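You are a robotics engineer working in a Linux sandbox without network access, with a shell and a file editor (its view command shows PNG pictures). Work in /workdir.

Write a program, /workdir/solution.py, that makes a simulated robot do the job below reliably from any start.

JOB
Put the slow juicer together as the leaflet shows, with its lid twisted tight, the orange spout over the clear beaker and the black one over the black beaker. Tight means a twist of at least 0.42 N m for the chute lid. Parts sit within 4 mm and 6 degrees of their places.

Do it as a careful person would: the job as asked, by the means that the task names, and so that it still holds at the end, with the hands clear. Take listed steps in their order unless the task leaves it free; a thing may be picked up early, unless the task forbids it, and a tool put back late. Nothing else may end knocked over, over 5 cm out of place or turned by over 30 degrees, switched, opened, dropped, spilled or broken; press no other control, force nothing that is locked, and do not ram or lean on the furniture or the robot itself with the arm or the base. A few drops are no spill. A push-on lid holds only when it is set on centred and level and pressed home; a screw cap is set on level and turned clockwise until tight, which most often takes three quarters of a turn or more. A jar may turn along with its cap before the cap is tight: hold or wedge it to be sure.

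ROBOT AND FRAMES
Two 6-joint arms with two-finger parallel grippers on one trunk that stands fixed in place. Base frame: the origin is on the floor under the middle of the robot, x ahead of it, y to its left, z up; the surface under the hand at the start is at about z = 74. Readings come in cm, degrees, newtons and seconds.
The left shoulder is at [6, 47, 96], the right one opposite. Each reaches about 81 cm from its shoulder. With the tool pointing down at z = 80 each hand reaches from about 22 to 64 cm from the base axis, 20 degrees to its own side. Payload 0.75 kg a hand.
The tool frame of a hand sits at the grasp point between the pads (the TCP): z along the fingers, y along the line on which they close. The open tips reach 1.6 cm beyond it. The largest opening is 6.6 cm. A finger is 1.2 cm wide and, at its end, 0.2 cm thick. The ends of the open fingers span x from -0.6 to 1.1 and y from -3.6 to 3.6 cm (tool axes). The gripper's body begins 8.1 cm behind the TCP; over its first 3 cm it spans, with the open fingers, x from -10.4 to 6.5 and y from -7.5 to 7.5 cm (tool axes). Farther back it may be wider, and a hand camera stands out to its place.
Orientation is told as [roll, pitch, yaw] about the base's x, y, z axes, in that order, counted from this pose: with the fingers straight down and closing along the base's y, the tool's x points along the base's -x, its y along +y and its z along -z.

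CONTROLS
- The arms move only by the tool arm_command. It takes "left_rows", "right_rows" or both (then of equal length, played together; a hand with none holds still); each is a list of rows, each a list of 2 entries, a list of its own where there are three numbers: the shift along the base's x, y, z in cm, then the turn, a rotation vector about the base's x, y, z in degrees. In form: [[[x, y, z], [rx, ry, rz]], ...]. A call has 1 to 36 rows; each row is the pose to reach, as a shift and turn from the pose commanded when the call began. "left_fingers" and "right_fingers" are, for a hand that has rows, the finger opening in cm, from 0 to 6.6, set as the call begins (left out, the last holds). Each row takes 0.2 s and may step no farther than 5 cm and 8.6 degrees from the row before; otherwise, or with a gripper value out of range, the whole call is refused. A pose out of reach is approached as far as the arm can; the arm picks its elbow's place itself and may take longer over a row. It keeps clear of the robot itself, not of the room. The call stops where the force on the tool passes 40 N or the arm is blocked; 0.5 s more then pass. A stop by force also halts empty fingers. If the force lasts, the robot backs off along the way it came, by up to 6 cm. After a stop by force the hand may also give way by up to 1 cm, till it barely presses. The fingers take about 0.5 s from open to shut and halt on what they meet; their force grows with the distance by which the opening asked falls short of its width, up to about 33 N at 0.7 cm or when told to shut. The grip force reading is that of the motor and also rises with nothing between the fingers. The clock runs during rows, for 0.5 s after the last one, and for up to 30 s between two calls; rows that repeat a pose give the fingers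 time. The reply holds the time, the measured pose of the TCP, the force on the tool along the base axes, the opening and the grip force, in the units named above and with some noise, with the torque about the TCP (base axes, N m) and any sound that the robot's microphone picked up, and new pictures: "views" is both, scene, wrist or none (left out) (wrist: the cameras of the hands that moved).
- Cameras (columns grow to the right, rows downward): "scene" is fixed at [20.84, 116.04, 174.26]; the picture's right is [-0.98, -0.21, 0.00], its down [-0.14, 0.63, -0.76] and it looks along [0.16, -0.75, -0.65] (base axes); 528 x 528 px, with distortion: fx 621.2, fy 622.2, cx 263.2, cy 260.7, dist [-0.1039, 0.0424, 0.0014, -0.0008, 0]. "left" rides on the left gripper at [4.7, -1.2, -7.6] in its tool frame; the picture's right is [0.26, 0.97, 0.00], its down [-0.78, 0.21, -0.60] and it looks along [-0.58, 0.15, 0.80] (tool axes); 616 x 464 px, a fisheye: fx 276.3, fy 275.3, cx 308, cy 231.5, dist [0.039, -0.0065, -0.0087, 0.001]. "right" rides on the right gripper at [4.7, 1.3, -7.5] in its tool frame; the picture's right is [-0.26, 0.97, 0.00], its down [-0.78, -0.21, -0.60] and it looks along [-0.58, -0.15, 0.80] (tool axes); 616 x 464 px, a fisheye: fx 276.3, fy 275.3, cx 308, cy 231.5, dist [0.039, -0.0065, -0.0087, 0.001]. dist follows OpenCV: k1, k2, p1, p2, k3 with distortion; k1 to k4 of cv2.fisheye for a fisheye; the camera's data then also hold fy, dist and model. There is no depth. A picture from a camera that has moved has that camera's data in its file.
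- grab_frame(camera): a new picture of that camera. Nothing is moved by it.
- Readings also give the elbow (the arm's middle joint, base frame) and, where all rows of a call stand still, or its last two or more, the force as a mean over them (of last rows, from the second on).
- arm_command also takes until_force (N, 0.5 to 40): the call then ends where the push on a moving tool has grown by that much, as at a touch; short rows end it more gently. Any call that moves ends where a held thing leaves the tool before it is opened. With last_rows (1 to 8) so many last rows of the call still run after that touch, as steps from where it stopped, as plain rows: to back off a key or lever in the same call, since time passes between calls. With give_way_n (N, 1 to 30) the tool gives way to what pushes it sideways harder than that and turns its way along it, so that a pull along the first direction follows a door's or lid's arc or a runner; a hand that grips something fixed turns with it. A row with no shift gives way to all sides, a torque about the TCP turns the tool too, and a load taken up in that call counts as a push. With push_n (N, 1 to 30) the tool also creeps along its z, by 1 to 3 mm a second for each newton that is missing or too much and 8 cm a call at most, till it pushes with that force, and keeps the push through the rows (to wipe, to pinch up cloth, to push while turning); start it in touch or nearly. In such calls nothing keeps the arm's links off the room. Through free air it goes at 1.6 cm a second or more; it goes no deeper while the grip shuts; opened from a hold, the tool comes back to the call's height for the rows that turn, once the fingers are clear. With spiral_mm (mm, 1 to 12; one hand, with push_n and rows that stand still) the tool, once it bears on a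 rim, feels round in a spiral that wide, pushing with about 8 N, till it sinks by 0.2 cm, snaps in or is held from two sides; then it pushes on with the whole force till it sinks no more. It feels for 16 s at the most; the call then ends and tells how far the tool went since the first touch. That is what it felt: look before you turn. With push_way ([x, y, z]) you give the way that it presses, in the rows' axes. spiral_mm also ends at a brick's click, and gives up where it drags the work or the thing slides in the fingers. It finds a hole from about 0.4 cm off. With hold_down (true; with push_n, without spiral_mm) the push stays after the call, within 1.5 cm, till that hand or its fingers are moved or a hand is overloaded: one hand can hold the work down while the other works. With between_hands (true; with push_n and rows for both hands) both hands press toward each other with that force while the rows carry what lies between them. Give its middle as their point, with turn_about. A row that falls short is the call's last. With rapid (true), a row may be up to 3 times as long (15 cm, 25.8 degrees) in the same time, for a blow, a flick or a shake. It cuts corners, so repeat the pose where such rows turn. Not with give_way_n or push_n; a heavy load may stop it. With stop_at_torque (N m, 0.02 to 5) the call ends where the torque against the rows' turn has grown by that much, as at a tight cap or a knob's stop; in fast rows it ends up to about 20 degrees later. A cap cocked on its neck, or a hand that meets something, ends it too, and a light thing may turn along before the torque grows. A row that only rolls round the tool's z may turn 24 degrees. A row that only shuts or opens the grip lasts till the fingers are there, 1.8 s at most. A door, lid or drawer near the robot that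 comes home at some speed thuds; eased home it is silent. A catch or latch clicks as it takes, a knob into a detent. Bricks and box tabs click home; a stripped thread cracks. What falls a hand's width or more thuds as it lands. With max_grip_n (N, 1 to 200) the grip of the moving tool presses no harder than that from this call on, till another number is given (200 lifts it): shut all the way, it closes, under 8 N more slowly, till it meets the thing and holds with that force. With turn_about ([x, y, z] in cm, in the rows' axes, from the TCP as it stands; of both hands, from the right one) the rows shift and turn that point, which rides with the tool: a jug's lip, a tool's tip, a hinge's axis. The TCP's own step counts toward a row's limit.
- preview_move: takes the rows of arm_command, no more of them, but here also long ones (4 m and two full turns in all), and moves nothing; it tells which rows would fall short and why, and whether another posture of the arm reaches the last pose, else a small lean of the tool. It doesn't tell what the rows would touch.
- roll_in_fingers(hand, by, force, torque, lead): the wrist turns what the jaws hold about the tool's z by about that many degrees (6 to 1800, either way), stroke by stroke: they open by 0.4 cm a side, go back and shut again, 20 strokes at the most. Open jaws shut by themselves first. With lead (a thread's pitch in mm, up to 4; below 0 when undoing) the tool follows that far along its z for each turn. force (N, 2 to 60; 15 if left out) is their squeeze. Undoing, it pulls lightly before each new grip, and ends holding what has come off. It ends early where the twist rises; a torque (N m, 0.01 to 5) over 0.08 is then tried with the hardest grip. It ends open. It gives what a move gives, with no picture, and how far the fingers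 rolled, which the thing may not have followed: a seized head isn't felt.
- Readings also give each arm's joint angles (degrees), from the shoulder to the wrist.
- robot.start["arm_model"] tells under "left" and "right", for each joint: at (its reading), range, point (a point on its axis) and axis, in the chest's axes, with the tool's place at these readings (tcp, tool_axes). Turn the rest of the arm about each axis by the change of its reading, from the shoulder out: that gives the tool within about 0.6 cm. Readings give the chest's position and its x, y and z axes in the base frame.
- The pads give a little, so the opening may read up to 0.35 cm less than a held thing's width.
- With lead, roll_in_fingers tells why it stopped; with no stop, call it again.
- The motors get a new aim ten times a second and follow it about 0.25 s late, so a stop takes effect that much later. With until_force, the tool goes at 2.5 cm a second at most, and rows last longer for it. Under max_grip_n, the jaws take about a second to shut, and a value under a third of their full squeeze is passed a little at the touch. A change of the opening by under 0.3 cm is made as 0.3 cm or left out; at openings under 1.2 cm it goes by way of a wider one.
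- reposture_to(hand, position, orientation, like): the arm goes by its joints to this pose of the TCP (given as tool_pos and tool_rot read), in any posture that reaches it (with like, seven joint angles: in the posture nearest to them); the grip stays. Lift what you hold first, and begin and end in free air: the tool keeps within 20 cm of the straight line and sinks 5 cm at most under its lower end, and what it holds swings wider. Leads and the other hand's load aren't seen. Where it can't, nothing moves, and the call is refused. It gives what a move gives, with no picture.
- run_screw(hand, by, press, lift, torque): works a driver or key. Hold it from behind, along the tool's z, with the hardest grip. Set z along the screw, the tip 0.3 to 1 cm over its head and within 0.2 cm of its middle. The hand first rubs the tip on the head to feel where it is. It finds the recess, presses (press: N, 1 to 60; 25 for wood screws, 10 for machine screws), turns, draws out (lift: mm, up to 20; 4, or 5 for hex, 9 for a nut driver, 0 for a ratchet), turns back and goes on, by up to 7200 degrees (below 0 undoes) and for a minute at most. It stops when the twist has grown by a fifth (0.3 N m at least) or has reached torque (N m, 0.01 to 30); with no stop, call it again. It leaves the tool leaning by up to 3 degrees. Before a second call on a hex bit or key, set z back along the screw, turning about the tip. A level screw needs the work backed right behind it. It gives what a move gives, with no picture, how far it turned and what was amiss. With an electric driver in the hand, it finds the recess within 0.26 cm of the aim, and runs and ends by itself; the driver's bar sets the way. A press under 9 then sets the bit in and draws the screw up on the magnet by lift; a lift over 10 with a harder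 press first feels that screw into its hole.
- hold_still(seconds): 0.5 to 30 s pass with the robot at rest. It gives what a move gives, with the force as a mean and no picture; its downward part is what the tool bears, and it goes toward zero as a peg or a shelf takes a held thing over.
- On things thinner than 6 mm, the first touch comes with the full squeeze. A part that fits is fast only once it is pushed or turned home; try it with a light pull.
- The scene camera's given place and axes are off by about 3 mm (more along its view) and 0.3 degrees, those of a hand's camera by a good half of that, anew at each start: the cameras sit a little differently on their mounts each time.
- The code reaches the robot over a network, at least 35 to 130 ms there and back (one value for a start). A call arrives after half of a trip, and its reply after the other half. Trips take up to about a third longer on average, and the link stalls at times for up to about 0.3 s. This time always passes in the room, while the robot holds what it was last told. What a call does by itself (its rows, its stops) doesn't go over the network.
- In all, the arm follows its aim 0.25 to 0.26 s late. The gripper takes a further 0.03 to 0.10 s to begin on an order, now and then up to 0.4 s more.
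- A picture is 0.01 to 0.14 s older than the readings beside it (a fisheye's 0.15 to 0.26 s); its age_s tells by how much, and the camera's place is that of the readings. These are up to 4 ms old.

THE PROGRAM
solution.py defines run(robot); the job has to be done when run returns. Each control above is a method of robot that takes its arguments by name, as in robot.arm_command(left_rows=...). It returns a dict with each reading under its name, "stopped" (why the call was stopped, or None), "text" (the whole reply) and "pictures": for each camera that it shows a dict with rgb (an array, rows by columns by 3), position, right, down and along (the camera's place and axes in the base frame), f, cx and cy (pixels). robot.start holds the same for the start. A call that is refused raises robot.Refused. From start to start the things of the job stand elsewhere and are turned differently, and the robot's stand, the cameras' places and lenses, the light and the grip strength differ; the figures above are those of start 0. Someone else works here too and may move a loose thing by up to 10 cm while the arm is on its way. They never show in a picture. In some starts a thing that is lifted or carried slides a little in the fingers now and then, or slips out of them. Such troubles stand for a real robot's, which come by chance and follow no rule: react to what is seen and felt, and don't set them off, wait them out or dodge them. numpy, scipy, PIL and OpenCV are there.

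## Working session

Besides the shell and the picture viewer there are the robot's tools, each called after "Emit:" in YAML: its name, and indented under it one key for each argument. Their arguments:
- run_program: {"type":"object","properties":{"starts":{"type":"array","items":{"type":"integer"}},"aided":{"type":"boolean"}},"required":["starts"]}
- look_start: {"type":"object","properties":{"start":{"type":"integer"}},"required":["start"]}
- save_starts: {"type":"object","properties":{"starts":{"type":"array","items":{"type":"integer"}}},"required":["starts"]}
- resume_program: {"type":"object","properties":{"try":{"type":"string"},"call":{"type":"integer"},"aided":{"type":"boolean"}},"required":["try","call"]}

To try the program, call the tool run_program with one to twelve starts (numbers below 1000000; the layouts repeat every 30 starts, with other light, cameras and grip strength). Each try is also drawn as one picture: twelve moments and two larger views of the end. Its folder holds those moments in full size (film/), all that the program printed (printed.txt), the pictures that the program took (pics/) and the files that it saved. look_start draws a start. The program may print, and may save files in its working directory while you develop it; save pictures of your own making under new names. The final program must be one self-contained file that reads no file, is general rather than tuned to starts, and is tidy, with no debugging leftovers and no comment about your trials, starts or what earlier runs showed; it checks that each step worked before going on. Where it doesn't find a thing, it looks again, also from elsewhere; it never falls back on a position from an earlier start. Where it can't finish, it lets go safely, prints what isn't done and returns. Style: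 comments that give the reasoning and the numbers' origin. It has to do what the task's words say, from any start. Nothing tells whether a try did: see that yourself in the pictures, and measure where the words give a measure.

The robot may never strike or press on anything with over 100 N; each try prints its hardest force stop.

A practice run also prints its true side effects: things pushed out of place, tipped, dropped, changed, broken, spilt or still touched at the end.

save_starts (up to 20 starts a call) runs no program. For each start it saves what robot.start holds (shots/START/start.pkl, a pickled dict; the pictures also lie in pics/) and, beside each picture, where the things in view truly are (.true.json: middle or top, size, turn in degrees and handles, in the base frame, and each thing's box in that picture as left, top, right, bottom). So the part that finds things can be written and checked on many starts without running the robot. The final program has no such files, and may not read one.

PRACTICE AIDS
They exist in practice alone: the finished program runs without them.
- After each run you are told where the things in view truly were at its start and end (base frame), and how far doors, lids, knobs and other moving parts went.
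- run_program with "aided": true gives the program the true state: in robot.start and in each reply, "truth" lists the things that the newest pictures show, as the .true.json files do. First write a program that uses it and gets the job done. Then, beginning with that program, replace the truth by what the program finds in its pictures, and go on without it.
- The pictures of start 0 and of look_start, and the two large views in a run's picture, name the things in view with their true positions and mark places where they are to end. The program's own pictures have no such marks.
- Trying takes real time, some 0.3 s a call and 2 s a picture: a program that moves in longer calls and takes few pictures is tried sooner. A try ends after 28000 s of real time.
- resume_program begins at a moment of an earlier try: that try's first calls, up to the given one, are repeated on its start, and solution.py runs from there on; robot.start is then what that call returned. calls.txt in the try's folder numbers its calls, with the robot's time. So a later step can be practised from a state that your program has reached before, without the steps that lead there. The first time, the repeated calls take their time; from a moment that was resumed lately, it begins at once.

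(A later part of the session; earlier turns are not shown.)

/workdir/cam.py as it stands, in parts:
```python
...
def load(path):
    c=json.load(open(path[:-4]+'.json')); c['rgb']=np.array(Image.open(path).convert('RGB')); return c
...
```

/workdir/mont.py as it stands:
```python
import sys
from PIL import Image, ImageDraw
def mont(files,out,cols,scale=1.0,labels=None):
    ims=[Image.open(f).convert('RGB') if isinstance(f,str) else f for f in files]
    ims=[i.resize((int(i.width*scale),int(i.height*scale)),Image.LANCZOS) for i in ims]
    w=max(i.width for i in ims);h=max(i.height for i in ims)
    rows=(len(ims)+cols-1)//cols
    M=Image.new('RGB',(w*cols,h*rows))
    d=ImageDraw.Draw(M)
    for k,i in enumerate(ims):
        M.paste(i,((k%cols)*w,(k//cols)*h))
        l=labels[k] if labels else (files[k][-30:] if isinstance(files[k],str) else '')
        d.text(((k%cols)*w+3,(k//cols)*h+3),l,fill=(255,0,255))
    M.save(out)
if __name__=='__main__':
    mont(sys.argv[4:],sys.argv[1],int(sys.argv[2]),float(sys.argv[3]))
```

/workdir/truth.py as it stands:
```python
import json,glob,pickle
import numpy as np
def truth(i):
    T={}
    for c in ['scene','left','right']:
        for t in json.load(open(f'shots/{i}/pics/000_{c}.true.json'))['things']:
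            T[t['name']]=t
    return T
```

Emit:
run_program:
  starts: [30,31,32,33,34,35,36,37,38,39]
  aided: true

```text
start 30: the program ran to its end; ended at 18 s after 16 calls; force stops 0; side effects: none; picture: runs/009_start30/film.png
truly, at the start (base frame, cm): juice beaker middle [44.0, -38.0, 77.3], turned 17.0 degrees; pulp beaker middle [38.2, 21.1, 77.3], turned 124.0 degrees; shaft seal middle [43.4, 36.8, 74.5], turned -70.0 degrees; juicing chamber middle [53.6, 26.9, 77.7], turned -5.0 degrees; wiper cage middle [51.3, -25.1, 77.2], turned -90.0 degrees; strainer cone middle [54.9, -39.0, 77.4], turned 152.0 degrees; auger middle [31.2, -19.7, 77.8], turned 73.0 degrees; feed funnel middle [34.5, 3.1, 75.7], turned 175.0 degrees; food pusher middle [63.9, -18.2, 77.9], turned 125.0 degrees; chute lid middle [44.0, 48.1, 77.3], turned 119.0 degrees; slow juicer base middle [48.0, -2.0, 80.7], turned -90.0 degrees
truly, at the end (base frame, cm): juice beaker middle [44.0, -38.0, 77.3], turned 17.0 degrees; pulp beaker middle [38.2, 21.1, 77.3], turned 124.0 degrees; shaft seal middle [43.4, 36.8, 74.5], turned -70.0 degrees; juicing chamber middle [53.6, 26.9, 77.7], turned -5.0 degrees; wiper cage middle [51.3, -25.1, 77.2], turned -90.0 degrees; strainer cone middle [54.9, -39.0, 77.4], turned 152.0 degrees; auger middle [31.2, -19.7, 77.8], turned 73.0 degrees; feed funnel middle [34.5, 3.1, 75.7], turned 175.0 degrees; food pusher middle [63.9, -18.2, 77.9], turned 125.0 degrees; chute lid middle [44.0, 48.1, 77.3], turned 119.0 degrees; slow juicer base middle [48.0, -2.0, 80.7], turned -90.0 degrees

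start 31: the program ran to its end; ended at 16 s after 16 calls; force stops 0; side effects: none; picture: runs/009_start31/film.png
truly, at the start (base frame, cm): juice beaker middle [29.0, -25.7, 77.3], turned -127.0 degrees; pulp beaker middle [55.3, 64.7, 77.3], turned 173.0 degrees; shaft seal middle [24.4, 34.2, 74.5], turned 156.0 degrees; juicing chamber middle [44.2, 46.1, 77.7], turned -89.0 degrees; wiper cage middle [28.4, 7.2, 77.2], turned -78.0 degrees; strainer cone middle [63.0, -15.5, 77.4], turned 102.0 degrees; auger middle [44.5, -0.9, 77.8], turned 155.0 degrees; feed funnel middle [57.1, 26.5, 75.7], turned 86.0 degrees; food pusher middle [53.9, 13.0, 77.9], turned 22.0 degrees; chute lid middle [36.2, 64.5, 77.3], turned 55.0 degrees; slow juicer base middle [43.0, 18.0, 80.7], turned -90.0 degrees
truly, at the end (base frame, cm): juice beaker middle [29.0, -25.7, 77.3], turned -127.0 degrees; pulp beaker middle [55.3, 64.7, 77.3], turned 173.0 degrees; shaft seal middle [24.4, 34.2, 74.5], turned 156.0 degrees; juicing chamber middle [44.2, 46.1, 77.7], turned -89.0 degrees; wiper cage middle [28.4, 7.2, 77.2], turned -78.0 degrees; strainer cone middle [63.0, -15.5, 77.4], turned 102.0 degrees; auger middle [44.5, -0.9, 77.8], turned 155.0 degrees; feed funnel middle [57.1, 26.5, 75.7], turned 86.0 degrees; food pusher middle [53.9, 13.0, 77.9], turned 22.0 degrees; chute lid middle [36.2, 64.5, 77.3], turned 55.0 degrees; slow juicer base middle [43.0, 18.0, 80.7], turned -90.0 degrees

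start 32: the program ran to its end; ended at 17 s after 16 calls; force stops 0; side effects: none; picture: runs/009_start32/film.png
truly, at the start (base frame, cm): juice beaker middle [38.2, -29.8, 77.3], turned 7.0 degrees; pulp beaker middle [59.1, 50.0, 77.3], turned -157.0 degrees; shaft seal middle [48.6, 47.3, 74.5], turned 0.0 degrees; juicing chamber middle [51.6, 34.1, 77.7], turned -78.0 degrees; wiper cage middle [55.3, -21.9, 77.2], turned 117.0 degrees; strainer cone middle [36.1, -4.6, 77.4], turned -163.0 degrees; auger middle [43.9, -18.9, 77.8], turned 106.0 degrees; feed funnel middle [35.0, 33.3, 75.7], turned 67.0 degrees; food pusher middle [35.0, -21.5, 77.9], turned -139.0 degrees; chute lid middle [38.0, 54.5, 77.3], turned 112.0 degrees; slow juicer base middle [53.0, 8.0, 80.7], turned -90.0 degrees
truly, at the end (base frame, cm): juice beaker middle [38.2, -29.8, 77.3], turned 7.0 degrees; pulp beaker middle [59.1, 50.0, 77.3], turned -157.0 degrees; shaft seal middle [48.6, 47.3, 74.5], turned 0.0 degrees; juicing chamber middle [51.6, 34.1, 77.7], turned -78.0 degrees; wiper cage middle [55.3, -21.9, 77.2], turned 117.0 degrees; strainer cone middle [36.1, -4.6, 77.4], turned -163.0 degrees; auger middle [43.9, -18.9, 77.8], turned 106.0 degrees; feed funnel middle [35.0, 33.3, 75.7], turned 67.0 degrees; food pusher middle [35.0, -21.5, 77.9], turned -139.0 degrees; chute lid middle [38.0, 54.5, 77.3], turned 112.0 degrees

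start 33: the program ran to its end; ended at 17 s after 16 calls; force stops 0; side effects: none; picture: runs/009_start33/film.png
truly, at the start (base frame, cm): juice beaker middle [29.7, -36.1, 77.3], turned -119.0 degrees; pulp beaker middle [47.8, 45.2, 77.3], turned 22.0 degrees; shaft seal middle [58.3, 13.8, 74.5], turned 93.0 degrees; juicing chamber middle [48.7, 27.0, 77.7], turned -90.0 degrees; wiper cage middle [66.9, -13.4, 77.2], turned 83.0 degrees; strainer cone middle [41.0, -42.1, 77.4], turned -85.0 degrees; auger middle [35.6, -5.8, 77.8], turned -102.0 degrees; feed funnel middle [33.4, 32.3, 75.7], turned 151.0 degrees; food pusher middle [52.3, -36.0, 77.9], turned 93.0 degrees; chute lid middle [35.6, 52.2, 77.3], turned -106.0 degrees
truly, at the end (base frame, cm): juice beaker middle [29.7, -36.1, 77.3], turned -119.0 degrees; pulp beaker middle [47.8, 45.2, 77.3], turned 22.0 degrees; juicing chamber middle [48.7, 27.0, 77.7], turned -90.0 degrees; wiper cage middle [66.9, -13.4, 77.2], turned 83.0 degrees; strainer cone middle [41.0, -42.1, 77.4], turned -85.0 degrees; auger middle [35.6, -5.8, 77.8], turned -102.0 degrees; feed funnel middle [33.4, 32.3, 75.7], turned 151.0 degrees; food pusher middle [52.3, -36.0, 77.9], turned 93.0 degrees; chute lid middle [35.6, 52.2, 77.3], turned -106.0 degrees

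start 34: the program ran to its end; ended at 18 s after 16 calls; force stops 0; side effects: none; picture: runs/009_start34/film.png
truly, at the start (base frame, cm): juice beaker middle [29.9, -33.1, 77.3], turned 31.0 degrees; pulp beaker middle [34.5, 27.2, 77.3], turned 129.0 degrees; shaft seal middle [55.1, 33.9, 74.5], turned -112.0 degrees; juicing chamber middle [46.2, 23.3, 77.7], turned 89.0 degrees; wiper cage middle [62.6, -30.4, 77.2], turned 90.0 degrees; strainer cone middle [31.5, -17.7, 77.4], turned 37.0 degrees; auger middle [39.0, -37.4, 77.8], turned 162.0 degrees; feed funnel middle [31.9, 6.9, 75.7], turned -91.0 degrees; food pusher middle [42.3, -52.1, 77.9], turned -29.0 degrees; chute lid middle [40.6, 42.9, 77.3], turned 113.0 degrees; slow juicer base middle [48.0, -7.0, 80.7], turned -90.0 degrees
truly, at the end (base frame, cm): juice beaker middle [29.9, -33.1, 77.3], turned 31.0 degrees; pulp beaker middle [34.5, 27.2, 77.3], turned 129.0 degrees; shaft seal middle [55.1, 33.9, 74.5], turned -112.0 degrees; juicing chamber middle [46.2, 23.3, 77.7], turned 89.0 degrees; wiper cage middle [62.6, -30.4, 77.2], turned 90.0 degrees; strainer cone middle [31.5, -17.7, 77.4], turned 37.0 degrees; auger middle [39.0, -37.4, 77.8], turned 162.0 degrees; feed funnel middle [31.9, 6.9, 75.7], turned -91.0 degrees; food pusher middle [42.3, -52.1, 77.9], turned -29.0 degrees; chute lid middle [40.6, 42.9, 77.3], turned 113.0 degrees; slow juicer base middle [48.0, -7.0, 80.7], turned -90.0 degrees

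start 35: the program ran to its end; ended at 17 s after 16 calls; force stops 0; side effects: none; picture: runs/009_start35/film.png
truly, at the start (base frame, cm): juice beaker middle [62.2, -34.0, 77.3], turned -143.0 degrees; pulp beaker middle [58.9, 50.4, 77.3], turned -2.0 degrees; shaft seal middle [38.8, 14.2, 74.5], turned -20.0 degrees; juicing chamber middle [56.4, 30.7, 77.7], turned -85.0 degrees; wiper cage middle [38.0, 0.9, 77.2], turned -61.0 degrees; strainer cone middle [49.9, -29.9, 77.4], turned 53.0 degrees; auger middle [55.3, -18.7, 77.8], turned -18.0 degrees; feed funnel middle [42.7, 27.0, 75.7], turned 165.0 degrees; food pusher middle [64.6, -17.4, 77.9], turned -173.0 degrees; chute lid middle [36.6, 45.9, 77.3], turned 6.0 degrees; slow juicer base middle [53.0, 3.0, 80.7], turned -90.0 degrees
truly, at the end (base frame, cm): juice beaker middle [62.2, -34.0, 77.3], turned -143.0 degrees; pulp beaker middle [58.9, 50.4, 77.3], turned -2.0 degrees; shaft seal middle [38.8, 14.2, 74.5], turned -20.0 degrees; juicing chamber middle [56.4, 30.7, 77.7], turned -85.0 degrees; wiper cage middle [38.0, 0.9, 77.2], turned -61.0 degrees; strainer cone middle [49.9, -29.9, 77.4], turned 53.0 degrees; auger middle [55.3, -18.7, 77.8], turned -18.0 degrees; feed funnel middle [42.7, 27.0, 75.7], turned 165.0 degrees; food pusher middle [64.6, -17.4, 77.9], turned -173.0 degrees; chute lid middle [36.6, 45.9, 77.3], turned 6.0 degrees

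start 36: the program ran to its end; ended at 18 s after 16 calls; force stops 0; side effects: none; picture: runs/009_start36/film.png
truly, at the start (base frame, cm): juice beaker middle [55.1, -20.4, 77.3], turned 88.0 degrees; pulp beaker middle [58.9, 49.1, 77.3], turned -146.0 degrees; shaft seal middle [46.3, 37.0, 74.5], turned -137.0 degrees; juicing chamber middle [61.7, 36.5, 77.7], turned -175.0 degrees; wiper cage middle [44.8, -36.9, 77.2], turned 78.0 degrees; strainer cone middle [65.8, -25.4, 77.4], turned 40.0 degrees; auger middle [32.8, -7.8, 77.8], turned 118.0 degrees; feed funnel middle [38.4, 5.5, 75.7], turned 4.0 degrees; food pusher middle [57.9, -10.8, 77.9], turned -39.0 degrees; chute lid middle [40.8, 52.8, 77.3], turned -156.0 degrees; slow juicer base middle [53.0, 8.0, 80.7], turned -90.0 degrees
truly, at the end (base frame, cm): juice beaker middle [55.1, -20.4, 77.3], turned 88.0 degrees; pulp beaker middle [58.9, 49.1, 77.3], turned -146.0 degrees; shaft seal middle [46.3, 37.0, 74.5], turned -137.0 degrees; juicing chamber middle [61.7, 36.5, 77.7], turned -175.0 degrees; wiper cage middle [44.8, -36.9, 77.2], turned 78.0 degrees; strainer cone middle [65.8, -25.4, 77.4], turned 40.0 degrees; auger middle [32.8, -7.8, 77.8], turned 118.0 degrees; feed funnel middle [38.4, 5.5, 75.7], turned 4.0 degrees; food pusher middle [57.9, -10.8, 77.9], turned -39.0 degrees; chute lid middle [40.8, 52.8, 77.3], turned -156.0 degrees

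start 37: the program ran to its end; ended at 18 s after 16 calls; force stops 0; side effects: none; picture: runs/009_start37/film.png
truly, at the start (base frame, cm): juice beaker middle [30.8, -30.8, 77.3], turned 161.0 degrees; pulp beaker middle [61.1, 41.6, 77.3], turned -108.0 degrees; shaft seal middle [33.4, 30.8, 74.5], turned -47.0 degrees; juicing chamber middle [55.8, 24.4, 77.7], turned -122.0 degrees; wiper cage middle [48.8, -28.9, 77.2], turned -138.0 degrees; strainer cone middle [67.9, -13.1, 77.4], turned -104.0 degrees; auger middle [41.3, -50.4, 77.8], turned 129.0 degrees; feed funnel middle [32.5, 11.7, 75.7], turned -118.0 degrees; food pusher middle [34.0, -12.4, 77.9], turned 130.0 degrees; chute lid middle [46.4, 46.9, 77.3], turned -138.0 degrees; slow juicer base middle [48.0, -2.0, 80.7], turned -90.0 degrees
truly, at the end (base frame, cm): juice beaker middle [30.8, -30.8, 77.3], turned 161.0 degrees; pulp beaker middle [61.1, 41.6, 77.3], turned -108.0 degrees; shaft seal middle [33.4, 30.8, 74.5], turned -47.0 degrees; juicing chamber middle [55.8, 24.4, 77.7], turned -122.0 degrees; wiper cage middle [48.8, -28.9, 77.2], turned -138.0 degrees; strainer cone middle [67.9, -13.1, 77.4], turned -104.0 degrees; auger middle [41.3, -50.4, 77.8], turned 129.0 degrees; feed funnel middle [32.5, 11.7, 75.7], turned -118.0 degrees; food pusher middle [34.0, -12.4, 77.9], turned 130.0 degrees; chute lid middle [46.4, 46.9, 77.3], turned -138.0 degrees; slow juicer base middle [48.0, -2.0, 80.7], turned -90.0 degrees

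start 38: the program ran to its end; ended at 17 s after 16 calls; force stops 0; side effects: none; picture: runs/009_start38/film.png
truly, at the start (base frame, cm): juice beaker middle [53.3, -34.8, 77.3], turned -23.0 degrees; pulp beaker middle [51.2, 57.5, 77.3], turned -105.0 degrees; shaft seal middle [35.0, 46.8, 74.5], turned -69.0 degrees; juicing chamber middle [57.7, 35.5, 77.7], turned -139.0 degrees; wiper cage middle [62.8, -12.6, 77.2], turned -157.0 degrees; strainer cone middle [47.3, -19.7, 77.4], turned 21.0 degrees; auger middle [34.8, -10.1, 77.8], turned -125.0 degrees; feed funnel middle [33.2, 20.3, 75.7], turned 89.0 degrees; food pusher middle [29.1, -33.5, 77.9], turned -126.0 degrees; chute lid middle [34.8, 57.7, 77.3], turned 85.0 degrees; slow juicer base middle [48.0, 8.0, 80.7], turned -90.0 degrees
truly, at the end (base frame, cm): juice beaker middle [53.3, -34.8, 77.3], turned -23.0 degrees; pulp beaker middle [51.2, 57.5, 77.3], turned -105.0 degrees; shaft seal middle [35.0, 46.8, 74.5], turned -69.0 degrees; juicing chamber middle [57.7, 35.5, 77.7], turned -139.0 degrees; wiper cage middle [62.8, -12.6, 77.2], turned -157.0 degrees; strainer cone middle [47.3, -19.7, 77.4], turned 21.0 degrees; auger middle [34.8, -10.1, 77.8], turned -125.0 degrees; feed funnel middle [33.2, 20.3, 75.7], turned 89.0 degrees; food pusher middle [29.1, -33.5, 77.9], turned -126.0 degrees; chute lid middle [34.8, 57.7, 77.3], turned 85.0 degrees

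start 39: the program ran to its end; ended at 17 s after 16 calls; force stops 0; side effects: none; picture: runs/009_start39/film.png
truly, at the start (base frame, cm): juice beaker middle [26.1, -30.3, 77.3], turned 103.0 degrees; pulp beaker middle [54.9, 38.9, 77.3], turned 111.0 degrees; shaft seal middle [30.4, 28.7, 74.5], turned 152.0 degrees; juicing chamber middle [44.0, 23.4, 77.7], turned -99.0 degrees; wiper cage middle [60.6, -17.5, 77.2], turned -46.0 degrees; strainer cone middle [48.4, -36.0, 77.4], turned -57.0 degrees; auger middle [30.6, -46.3, 77.8], turned 55.0 degrees; feed funnel middle [28.6, 13.2, 75.7], turned -127.0 degrees; food pusher middle [30.6, -7.8, 77.9], turned -138.0 degrees; chute lid middle [31.2, 42.2, 77.3], turned -83.0 degrees; slow juicer base middle [43.0, -2.0, 80.7], turned -90.0 degrees
truly, at the end (base frame, cm): juice beaker middle [26.1, -30.3, 77.3], turned 103.0 degrees; pulp beaker middle [54.9, 38.9, 77.3], turned 111.0 degrees; shaft seal middle [30.4, 28.7, 74.5], turned 152.0 degrees; juicing chamber middle [44.0, 23.4, 77.7], turned -99.0 degrees; wiper cage middle [60.6, -17.5, 77.2], turned -46.0 degrees; strainer cone middle [48.4, -36.0, 77.4], turned -57.0 degrees; auger middle [30.6, -46.3, 77.8], turned 55.0 degrees; feed funnel middle [28.6, 13.2, 75.7], turned -127.0 degrees; food pusher middle [30.6, -7.8, 77.9], turned -138.0 degrees; chute lid middle [31.2, 42.2, 77.3], turned -83.0 degrees; slow juicer base middle [43.0, -2.0, 80.7], turned -90.0 degrees
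```

```bash
cd /workdir; cat > data.py <<'EOF'
import pickle,glob,numpy as np
def logs(pattern='runs/009_*'):
    for d in sorted(glob.glob(pattern)):
        st,log=pickle.load(open(d+'/log.pkl','rb')); yield d,st,log
EOF
python - <<'EOF'
from data import *
from PIL import Image
from mont import mont
for d,st,log in logs():
    print(log[0]['rep'].keys()); print(log[0]['rep']['truth'][0]); break
names=['juice beaker','pulp beaker','shaft seal','juicing chamber','wiper cage','strainer cone','auger','feed funnel','food pusher','chute lid','slow juicer base']
EOF
```

```text
dict_keys(['stopped', 'text', 'taken', 'truth', 'pictures'])
{'name': 'juice beaker', 'centre': [44.0, -38.0, 77.3], 'size': [5.9, 5.9, 6.6], 'yaw': 17.0, 'tilt': 0, 'foot_top_z': [74.0, 80.6]}
```

```bash
cd /workdir; ls runs/009_start31/pics | head -8; python - <<'EOF'
from data import *
from PIL import Image
from mont import mont
ims=[]
for d,st,log in logs():
    for k in (0,4):
        e=log[k]; ims.append(Image.fromarray(e['rep']['pictures'][e['side']]['rgb'][0:260,40:580]))
mont(ims,'v/a.png',4,0.75,labels=['']*20)
EOF
```

```text
000_left.json
000_left.png
000_right.json
000_right.png
000_scene.json
000_scene.png
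002_left.json
002_left.png
```

View /workdir/v/a.png

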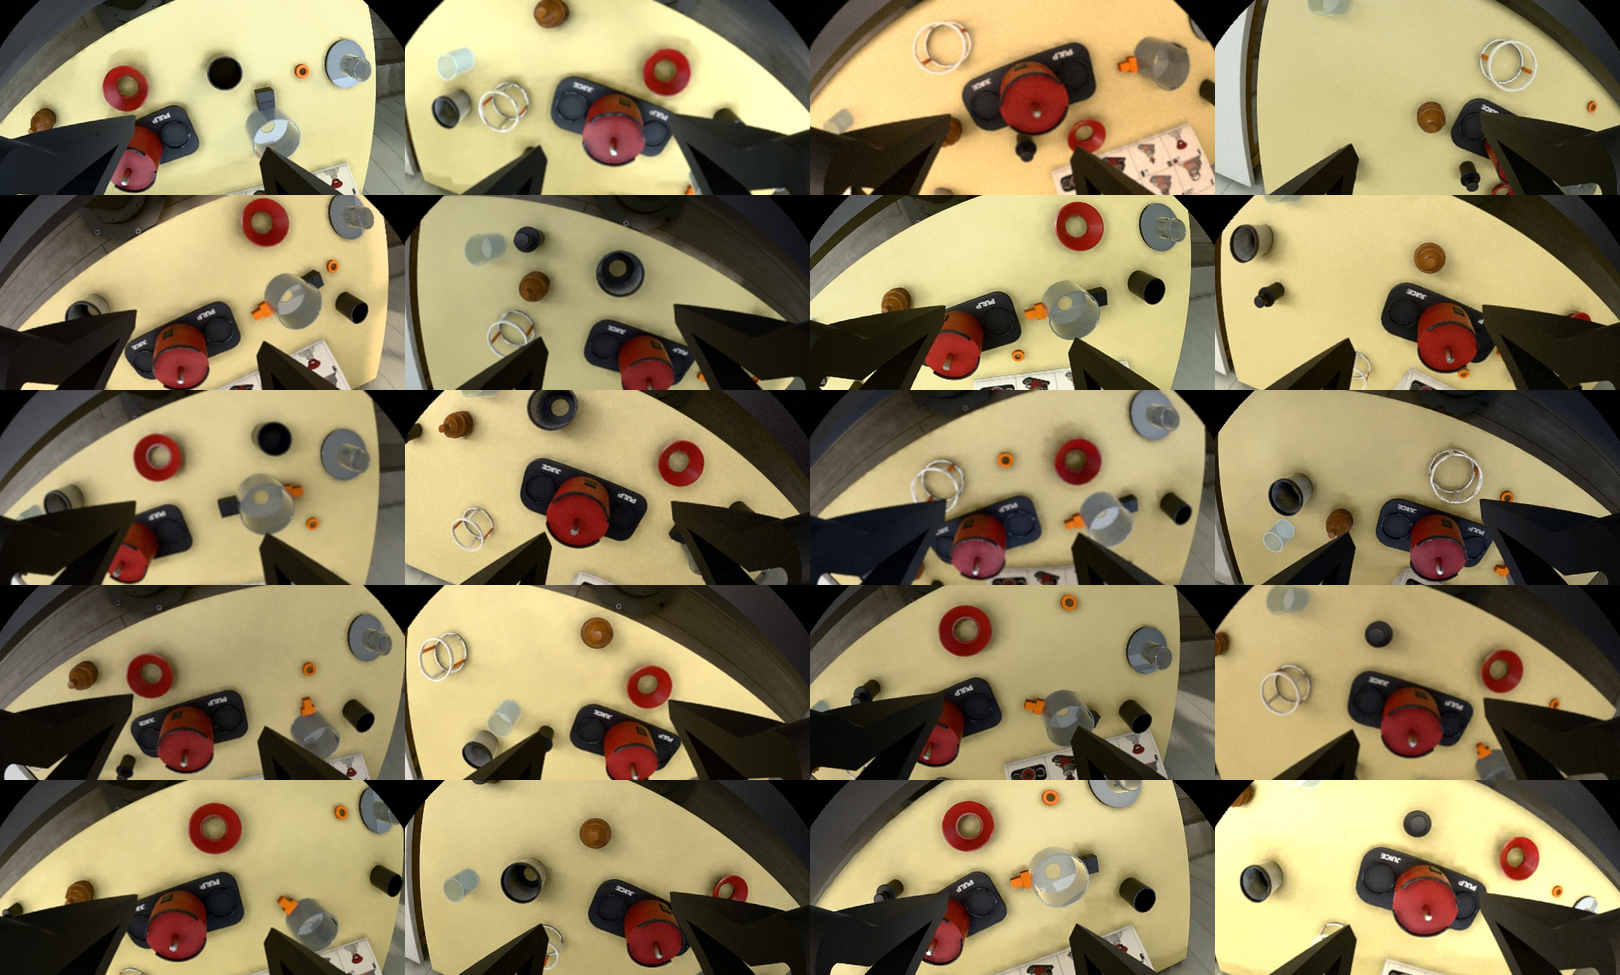

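```bash
cd /workdir; python - <<'EOF'
from truth import *
S={}
for i in range(40):
    for n,t in truth(i).items(): S.setdefault(n,set()).add(tuple(t['size']))
for n in S: print(n,S[n])
EOF
sed -n 1,60p bundle.py | cut -c1-220; python -c "
from mont import mont
from cam import *
import glob
ims=[]
for f,t,h in (('021_left',(53.6,26.9,77.5),9),):
    pass
im=Image.open('runs/008_start0/pics/021_left.png').crop((140,30,440,250)).rotate(180).resize((900,660),Image.BICUBIC)
im2=Image.open('runs/008_start0/pics/026_left.png').crop((170,20,430,260)).rotate(180).resize((715,660),Image.BICUBIC)
mont([im,im2],'v/a.png',2,0.85)"
```

```text
juice beaker {(5.9, 5.9, 6.6)}
pulp beaker {(5.9, 5.9, 6.6)}
shaft seal {(3.1, 3.1, 1.0)}
juicing chamber {(17.6, 10.1, 7.5)}
wiper cage {(9.1, 9.1, 6.4)}
strainer cone {(8.1, 8.1, 6.8)}
auger {(5.4, 5.4, 7.7)}
feed funnel {(9.3, 9.3, 3.4)}
food pusher {(4.7, 4.7, 7.8)}
chute lid {(11.1, 11.1, 6.6)}
slow juicer base {(27.0, 12.5, 13.5)}
juicer leaflet {(42.0, 19.3, 26.5)}
import pickle,sys
import dims
from dims import *
import fit0
from scipy.sparse import lil_matrix
sys.path.insert(0,'src'); from explib import ik,fk,rpy2R,CAM
DIM={'pulp beaker':dict(rb=2.95,ri=2.66),'juice beaker':dict(rb=2.95,ri=2.66),'shaft seal':dict(ri=.8),'juicing chamber':dict(rb=5.05,ri=4.76,rh=1.66,zf=.3,rf=4.76),
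'feed funnel':dict(rt=4.36,r2=2.59,z2=1.59,ri=2.15),'food pusher':dict(rb=1.95,z1=4.9,z2=5.3,rk=1.38),
'strainer cone':dict(rh=1.66,rb=3.29,rm=3.8,z1=5.9,ri=3.73,rf=3.19,zf=.3),'wiper cage':dict(rbi=4.03,rbo=4.39,hb=.65,rti=4.15,zt=5.54)}
def base(p):
    g=type('o',(),p)
    rg,li=rrect(g.a,g.b,g.rc,g.ht); rg0,li0=rrect(g.a,g.b,g.rc,0.)
    pr=[(g.R,g.ht),(g.R,g.H),(0,g.H)]
    rings=[(g.R,g.ht)]+[(g.R,g.H,a-22,a+22) for a in (90,270)]
    for a in (0,180): rings+=[(g.Ro,g.hr,a-60,a+60),(g.rr,g.hr,a-60,a+60),(g.Ro,g.hl,a-60,a+60),(g.rr,g.H,a-60,a+60)]
    for s in (1,-1): rings+=[(g.rq,g.hq,0,360,0,s*g.yq)]
    return dict(rings=rings+rg+rg0,lines=li+li0,limbs=[(g.R,g.ht,g.R,g.H),(g.rs,g.H+.5,g.rs,12.7)],solid=poly(pr),tray=(g.a,g.b,g.rc,g.ht),rim=(g.rr,g.Ro,g.H,g.hr))
_vis=fit0.vis
def vis(c,uv,P,I,ol,M):
    ok=_vis(c,uv,P,I,ol,M)
    if 'tray' in M:
        a,b,rc,ht=M['tray']; n=P[:,:2]-np.clip(P[:,:2],[-a+rc,-b+rc],[a-rc,b-rc]); f=(n*(ol[:2]-P[:,:2])).sum(1)>0
        edge=np.linalg.norm(n,axis=1)>rc-1e-3
        ok&=~(edge&(P[:,2]==0)&~f)&~(edge&(P[:,2]==ht)&f&(np.hypot(P[:,0],P[:,1])>6))
        rr,Ro,H,hr=M['rim']; r=np.hypot(P[:,0],P[:,1]); f=(P[:,:2]*(ol[:2]-P[:,:2])).sum(1)>0
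        ok&=~((abs(r-rr)<1e-6)&(P[:,2]==H)&f)&~((abs(r-rr)<1e-6)&(P[:,2]==hr)&~f)&~((abs(r-Ro)<1e-6)&(P[:,2]==hr)&f)
    return ok
fit0.vis=vis; dims.vis=vis
def masked(c,side):
    c=dict(c); c['mask']=cv2.erode((np.load('v/p80_%s.npy'%side)>85).astype(np.uint8),np.ones((9,9)))>0; return c
if __name__=='__main__':
    T=truth(0); np.set_printoptions(precision=2,suppress=True,linewidth=200,floatmode='fixed')
    L=[l for l in pickle.load(open('runs/006_start0/log.pkl','rb')) if l['tag']=='base']
    cs=[masked(l['rep']['pictures'][l['side']],l['side']) for l in L]
    p=dict(a=6.25,b=13.5,rc=3.,ht=1.0,R=5.68,Ro=5.68,H=9.66,hr=10.21,rr=5.25,hl=9.59,rq=3.27,hq=1.2,yq=9.14,rs=.68)
    pose=lambda n:(np.eye(3),np.r_[T[n]['centre'][:2],74.])
    oth=[(model(n,DIM[n]),pose(n)) for n in DIM if n not in('juicing chamber','juice beaker')]; B=pose('slow juicer base')
    D=np.array([np.r_[coarse(c,base(p),B)] for c in cs]); keys=list(p); p0=dict(p)
    rho=lambda v:np.sign(v)*np.sqrt(np.log1p((v/.6)**2))*.6
    for it,w in enumerate((6,5,8,6,4,3,2,2,2,1.5,1.5)):
        OB=[]
        for i,c in enumerate(cs):
            items=[(base(p),B)]+(oth if it>1 else []); ob=[]
            for M,q in items:
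                uv,t,P,I,ol=geom(c,D[i],M,q); ok=vis(c,uv,P,I,ol,M); e,nn,g=search(c,uv,t,w); ok&=g>.2
                X=P[ok]+q[1]; ob.append((ok,e[ok],nn[ok],X))
            OB.append(ob[0]); X,e,nn=(np.vstack([o[k] for o in ob]) for k in (3,1,2))
            def res(d):
                A,o=campose(c,d); return np.r_[rho(((proj_cam(c,(X-o)@A.T)-e)*nn).sum(1)),d[:3]/5,d[3:]/2]
            D[i]=least_squares(res,D[i],max_nfev=8).x
        if it>3:
            def res(x):
                M=base(dict(zip(keys,x))); return np.concatenate([rho(((geom(c,d,M,B)[0][ok]-e)*nn).sum(1)) for c,d,(ok,e,nn,_) in zip(cs,D,OB)])
            p=dict(zip(keys,least_squares(res,[p[k] for k in keys],max_nfev=4).x)); print({k:round(float(v),2) for k,v in p.items()})
    out=[]
    for l,c,d in zip(L,cs,D):
        s=l['side'];r=l['rep']; pr=np.array(r[s+'_tool_pos']);Rr=rpy2R(r[s+'_tool_rot']); o=np.array(c['position'])
        pt=o+d[3:]+Rv(d[:3])@(pr-o); Rt=Rv(d[:3])@Rr; qr=ik(s,pr,Rr); qt=ik(s,pt,Rt)
        out.append((s,qr,pr,Rr,pt,Rt,r)); print(s[0],np.round(qr),'rot',d[:3],'tcp',pt-pr,'dq',qt-qr if qt is not None else None,np.round(r[s+'_mean force']))
    pickle.dump(out,open('v/err0.pkl','wb'))
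```

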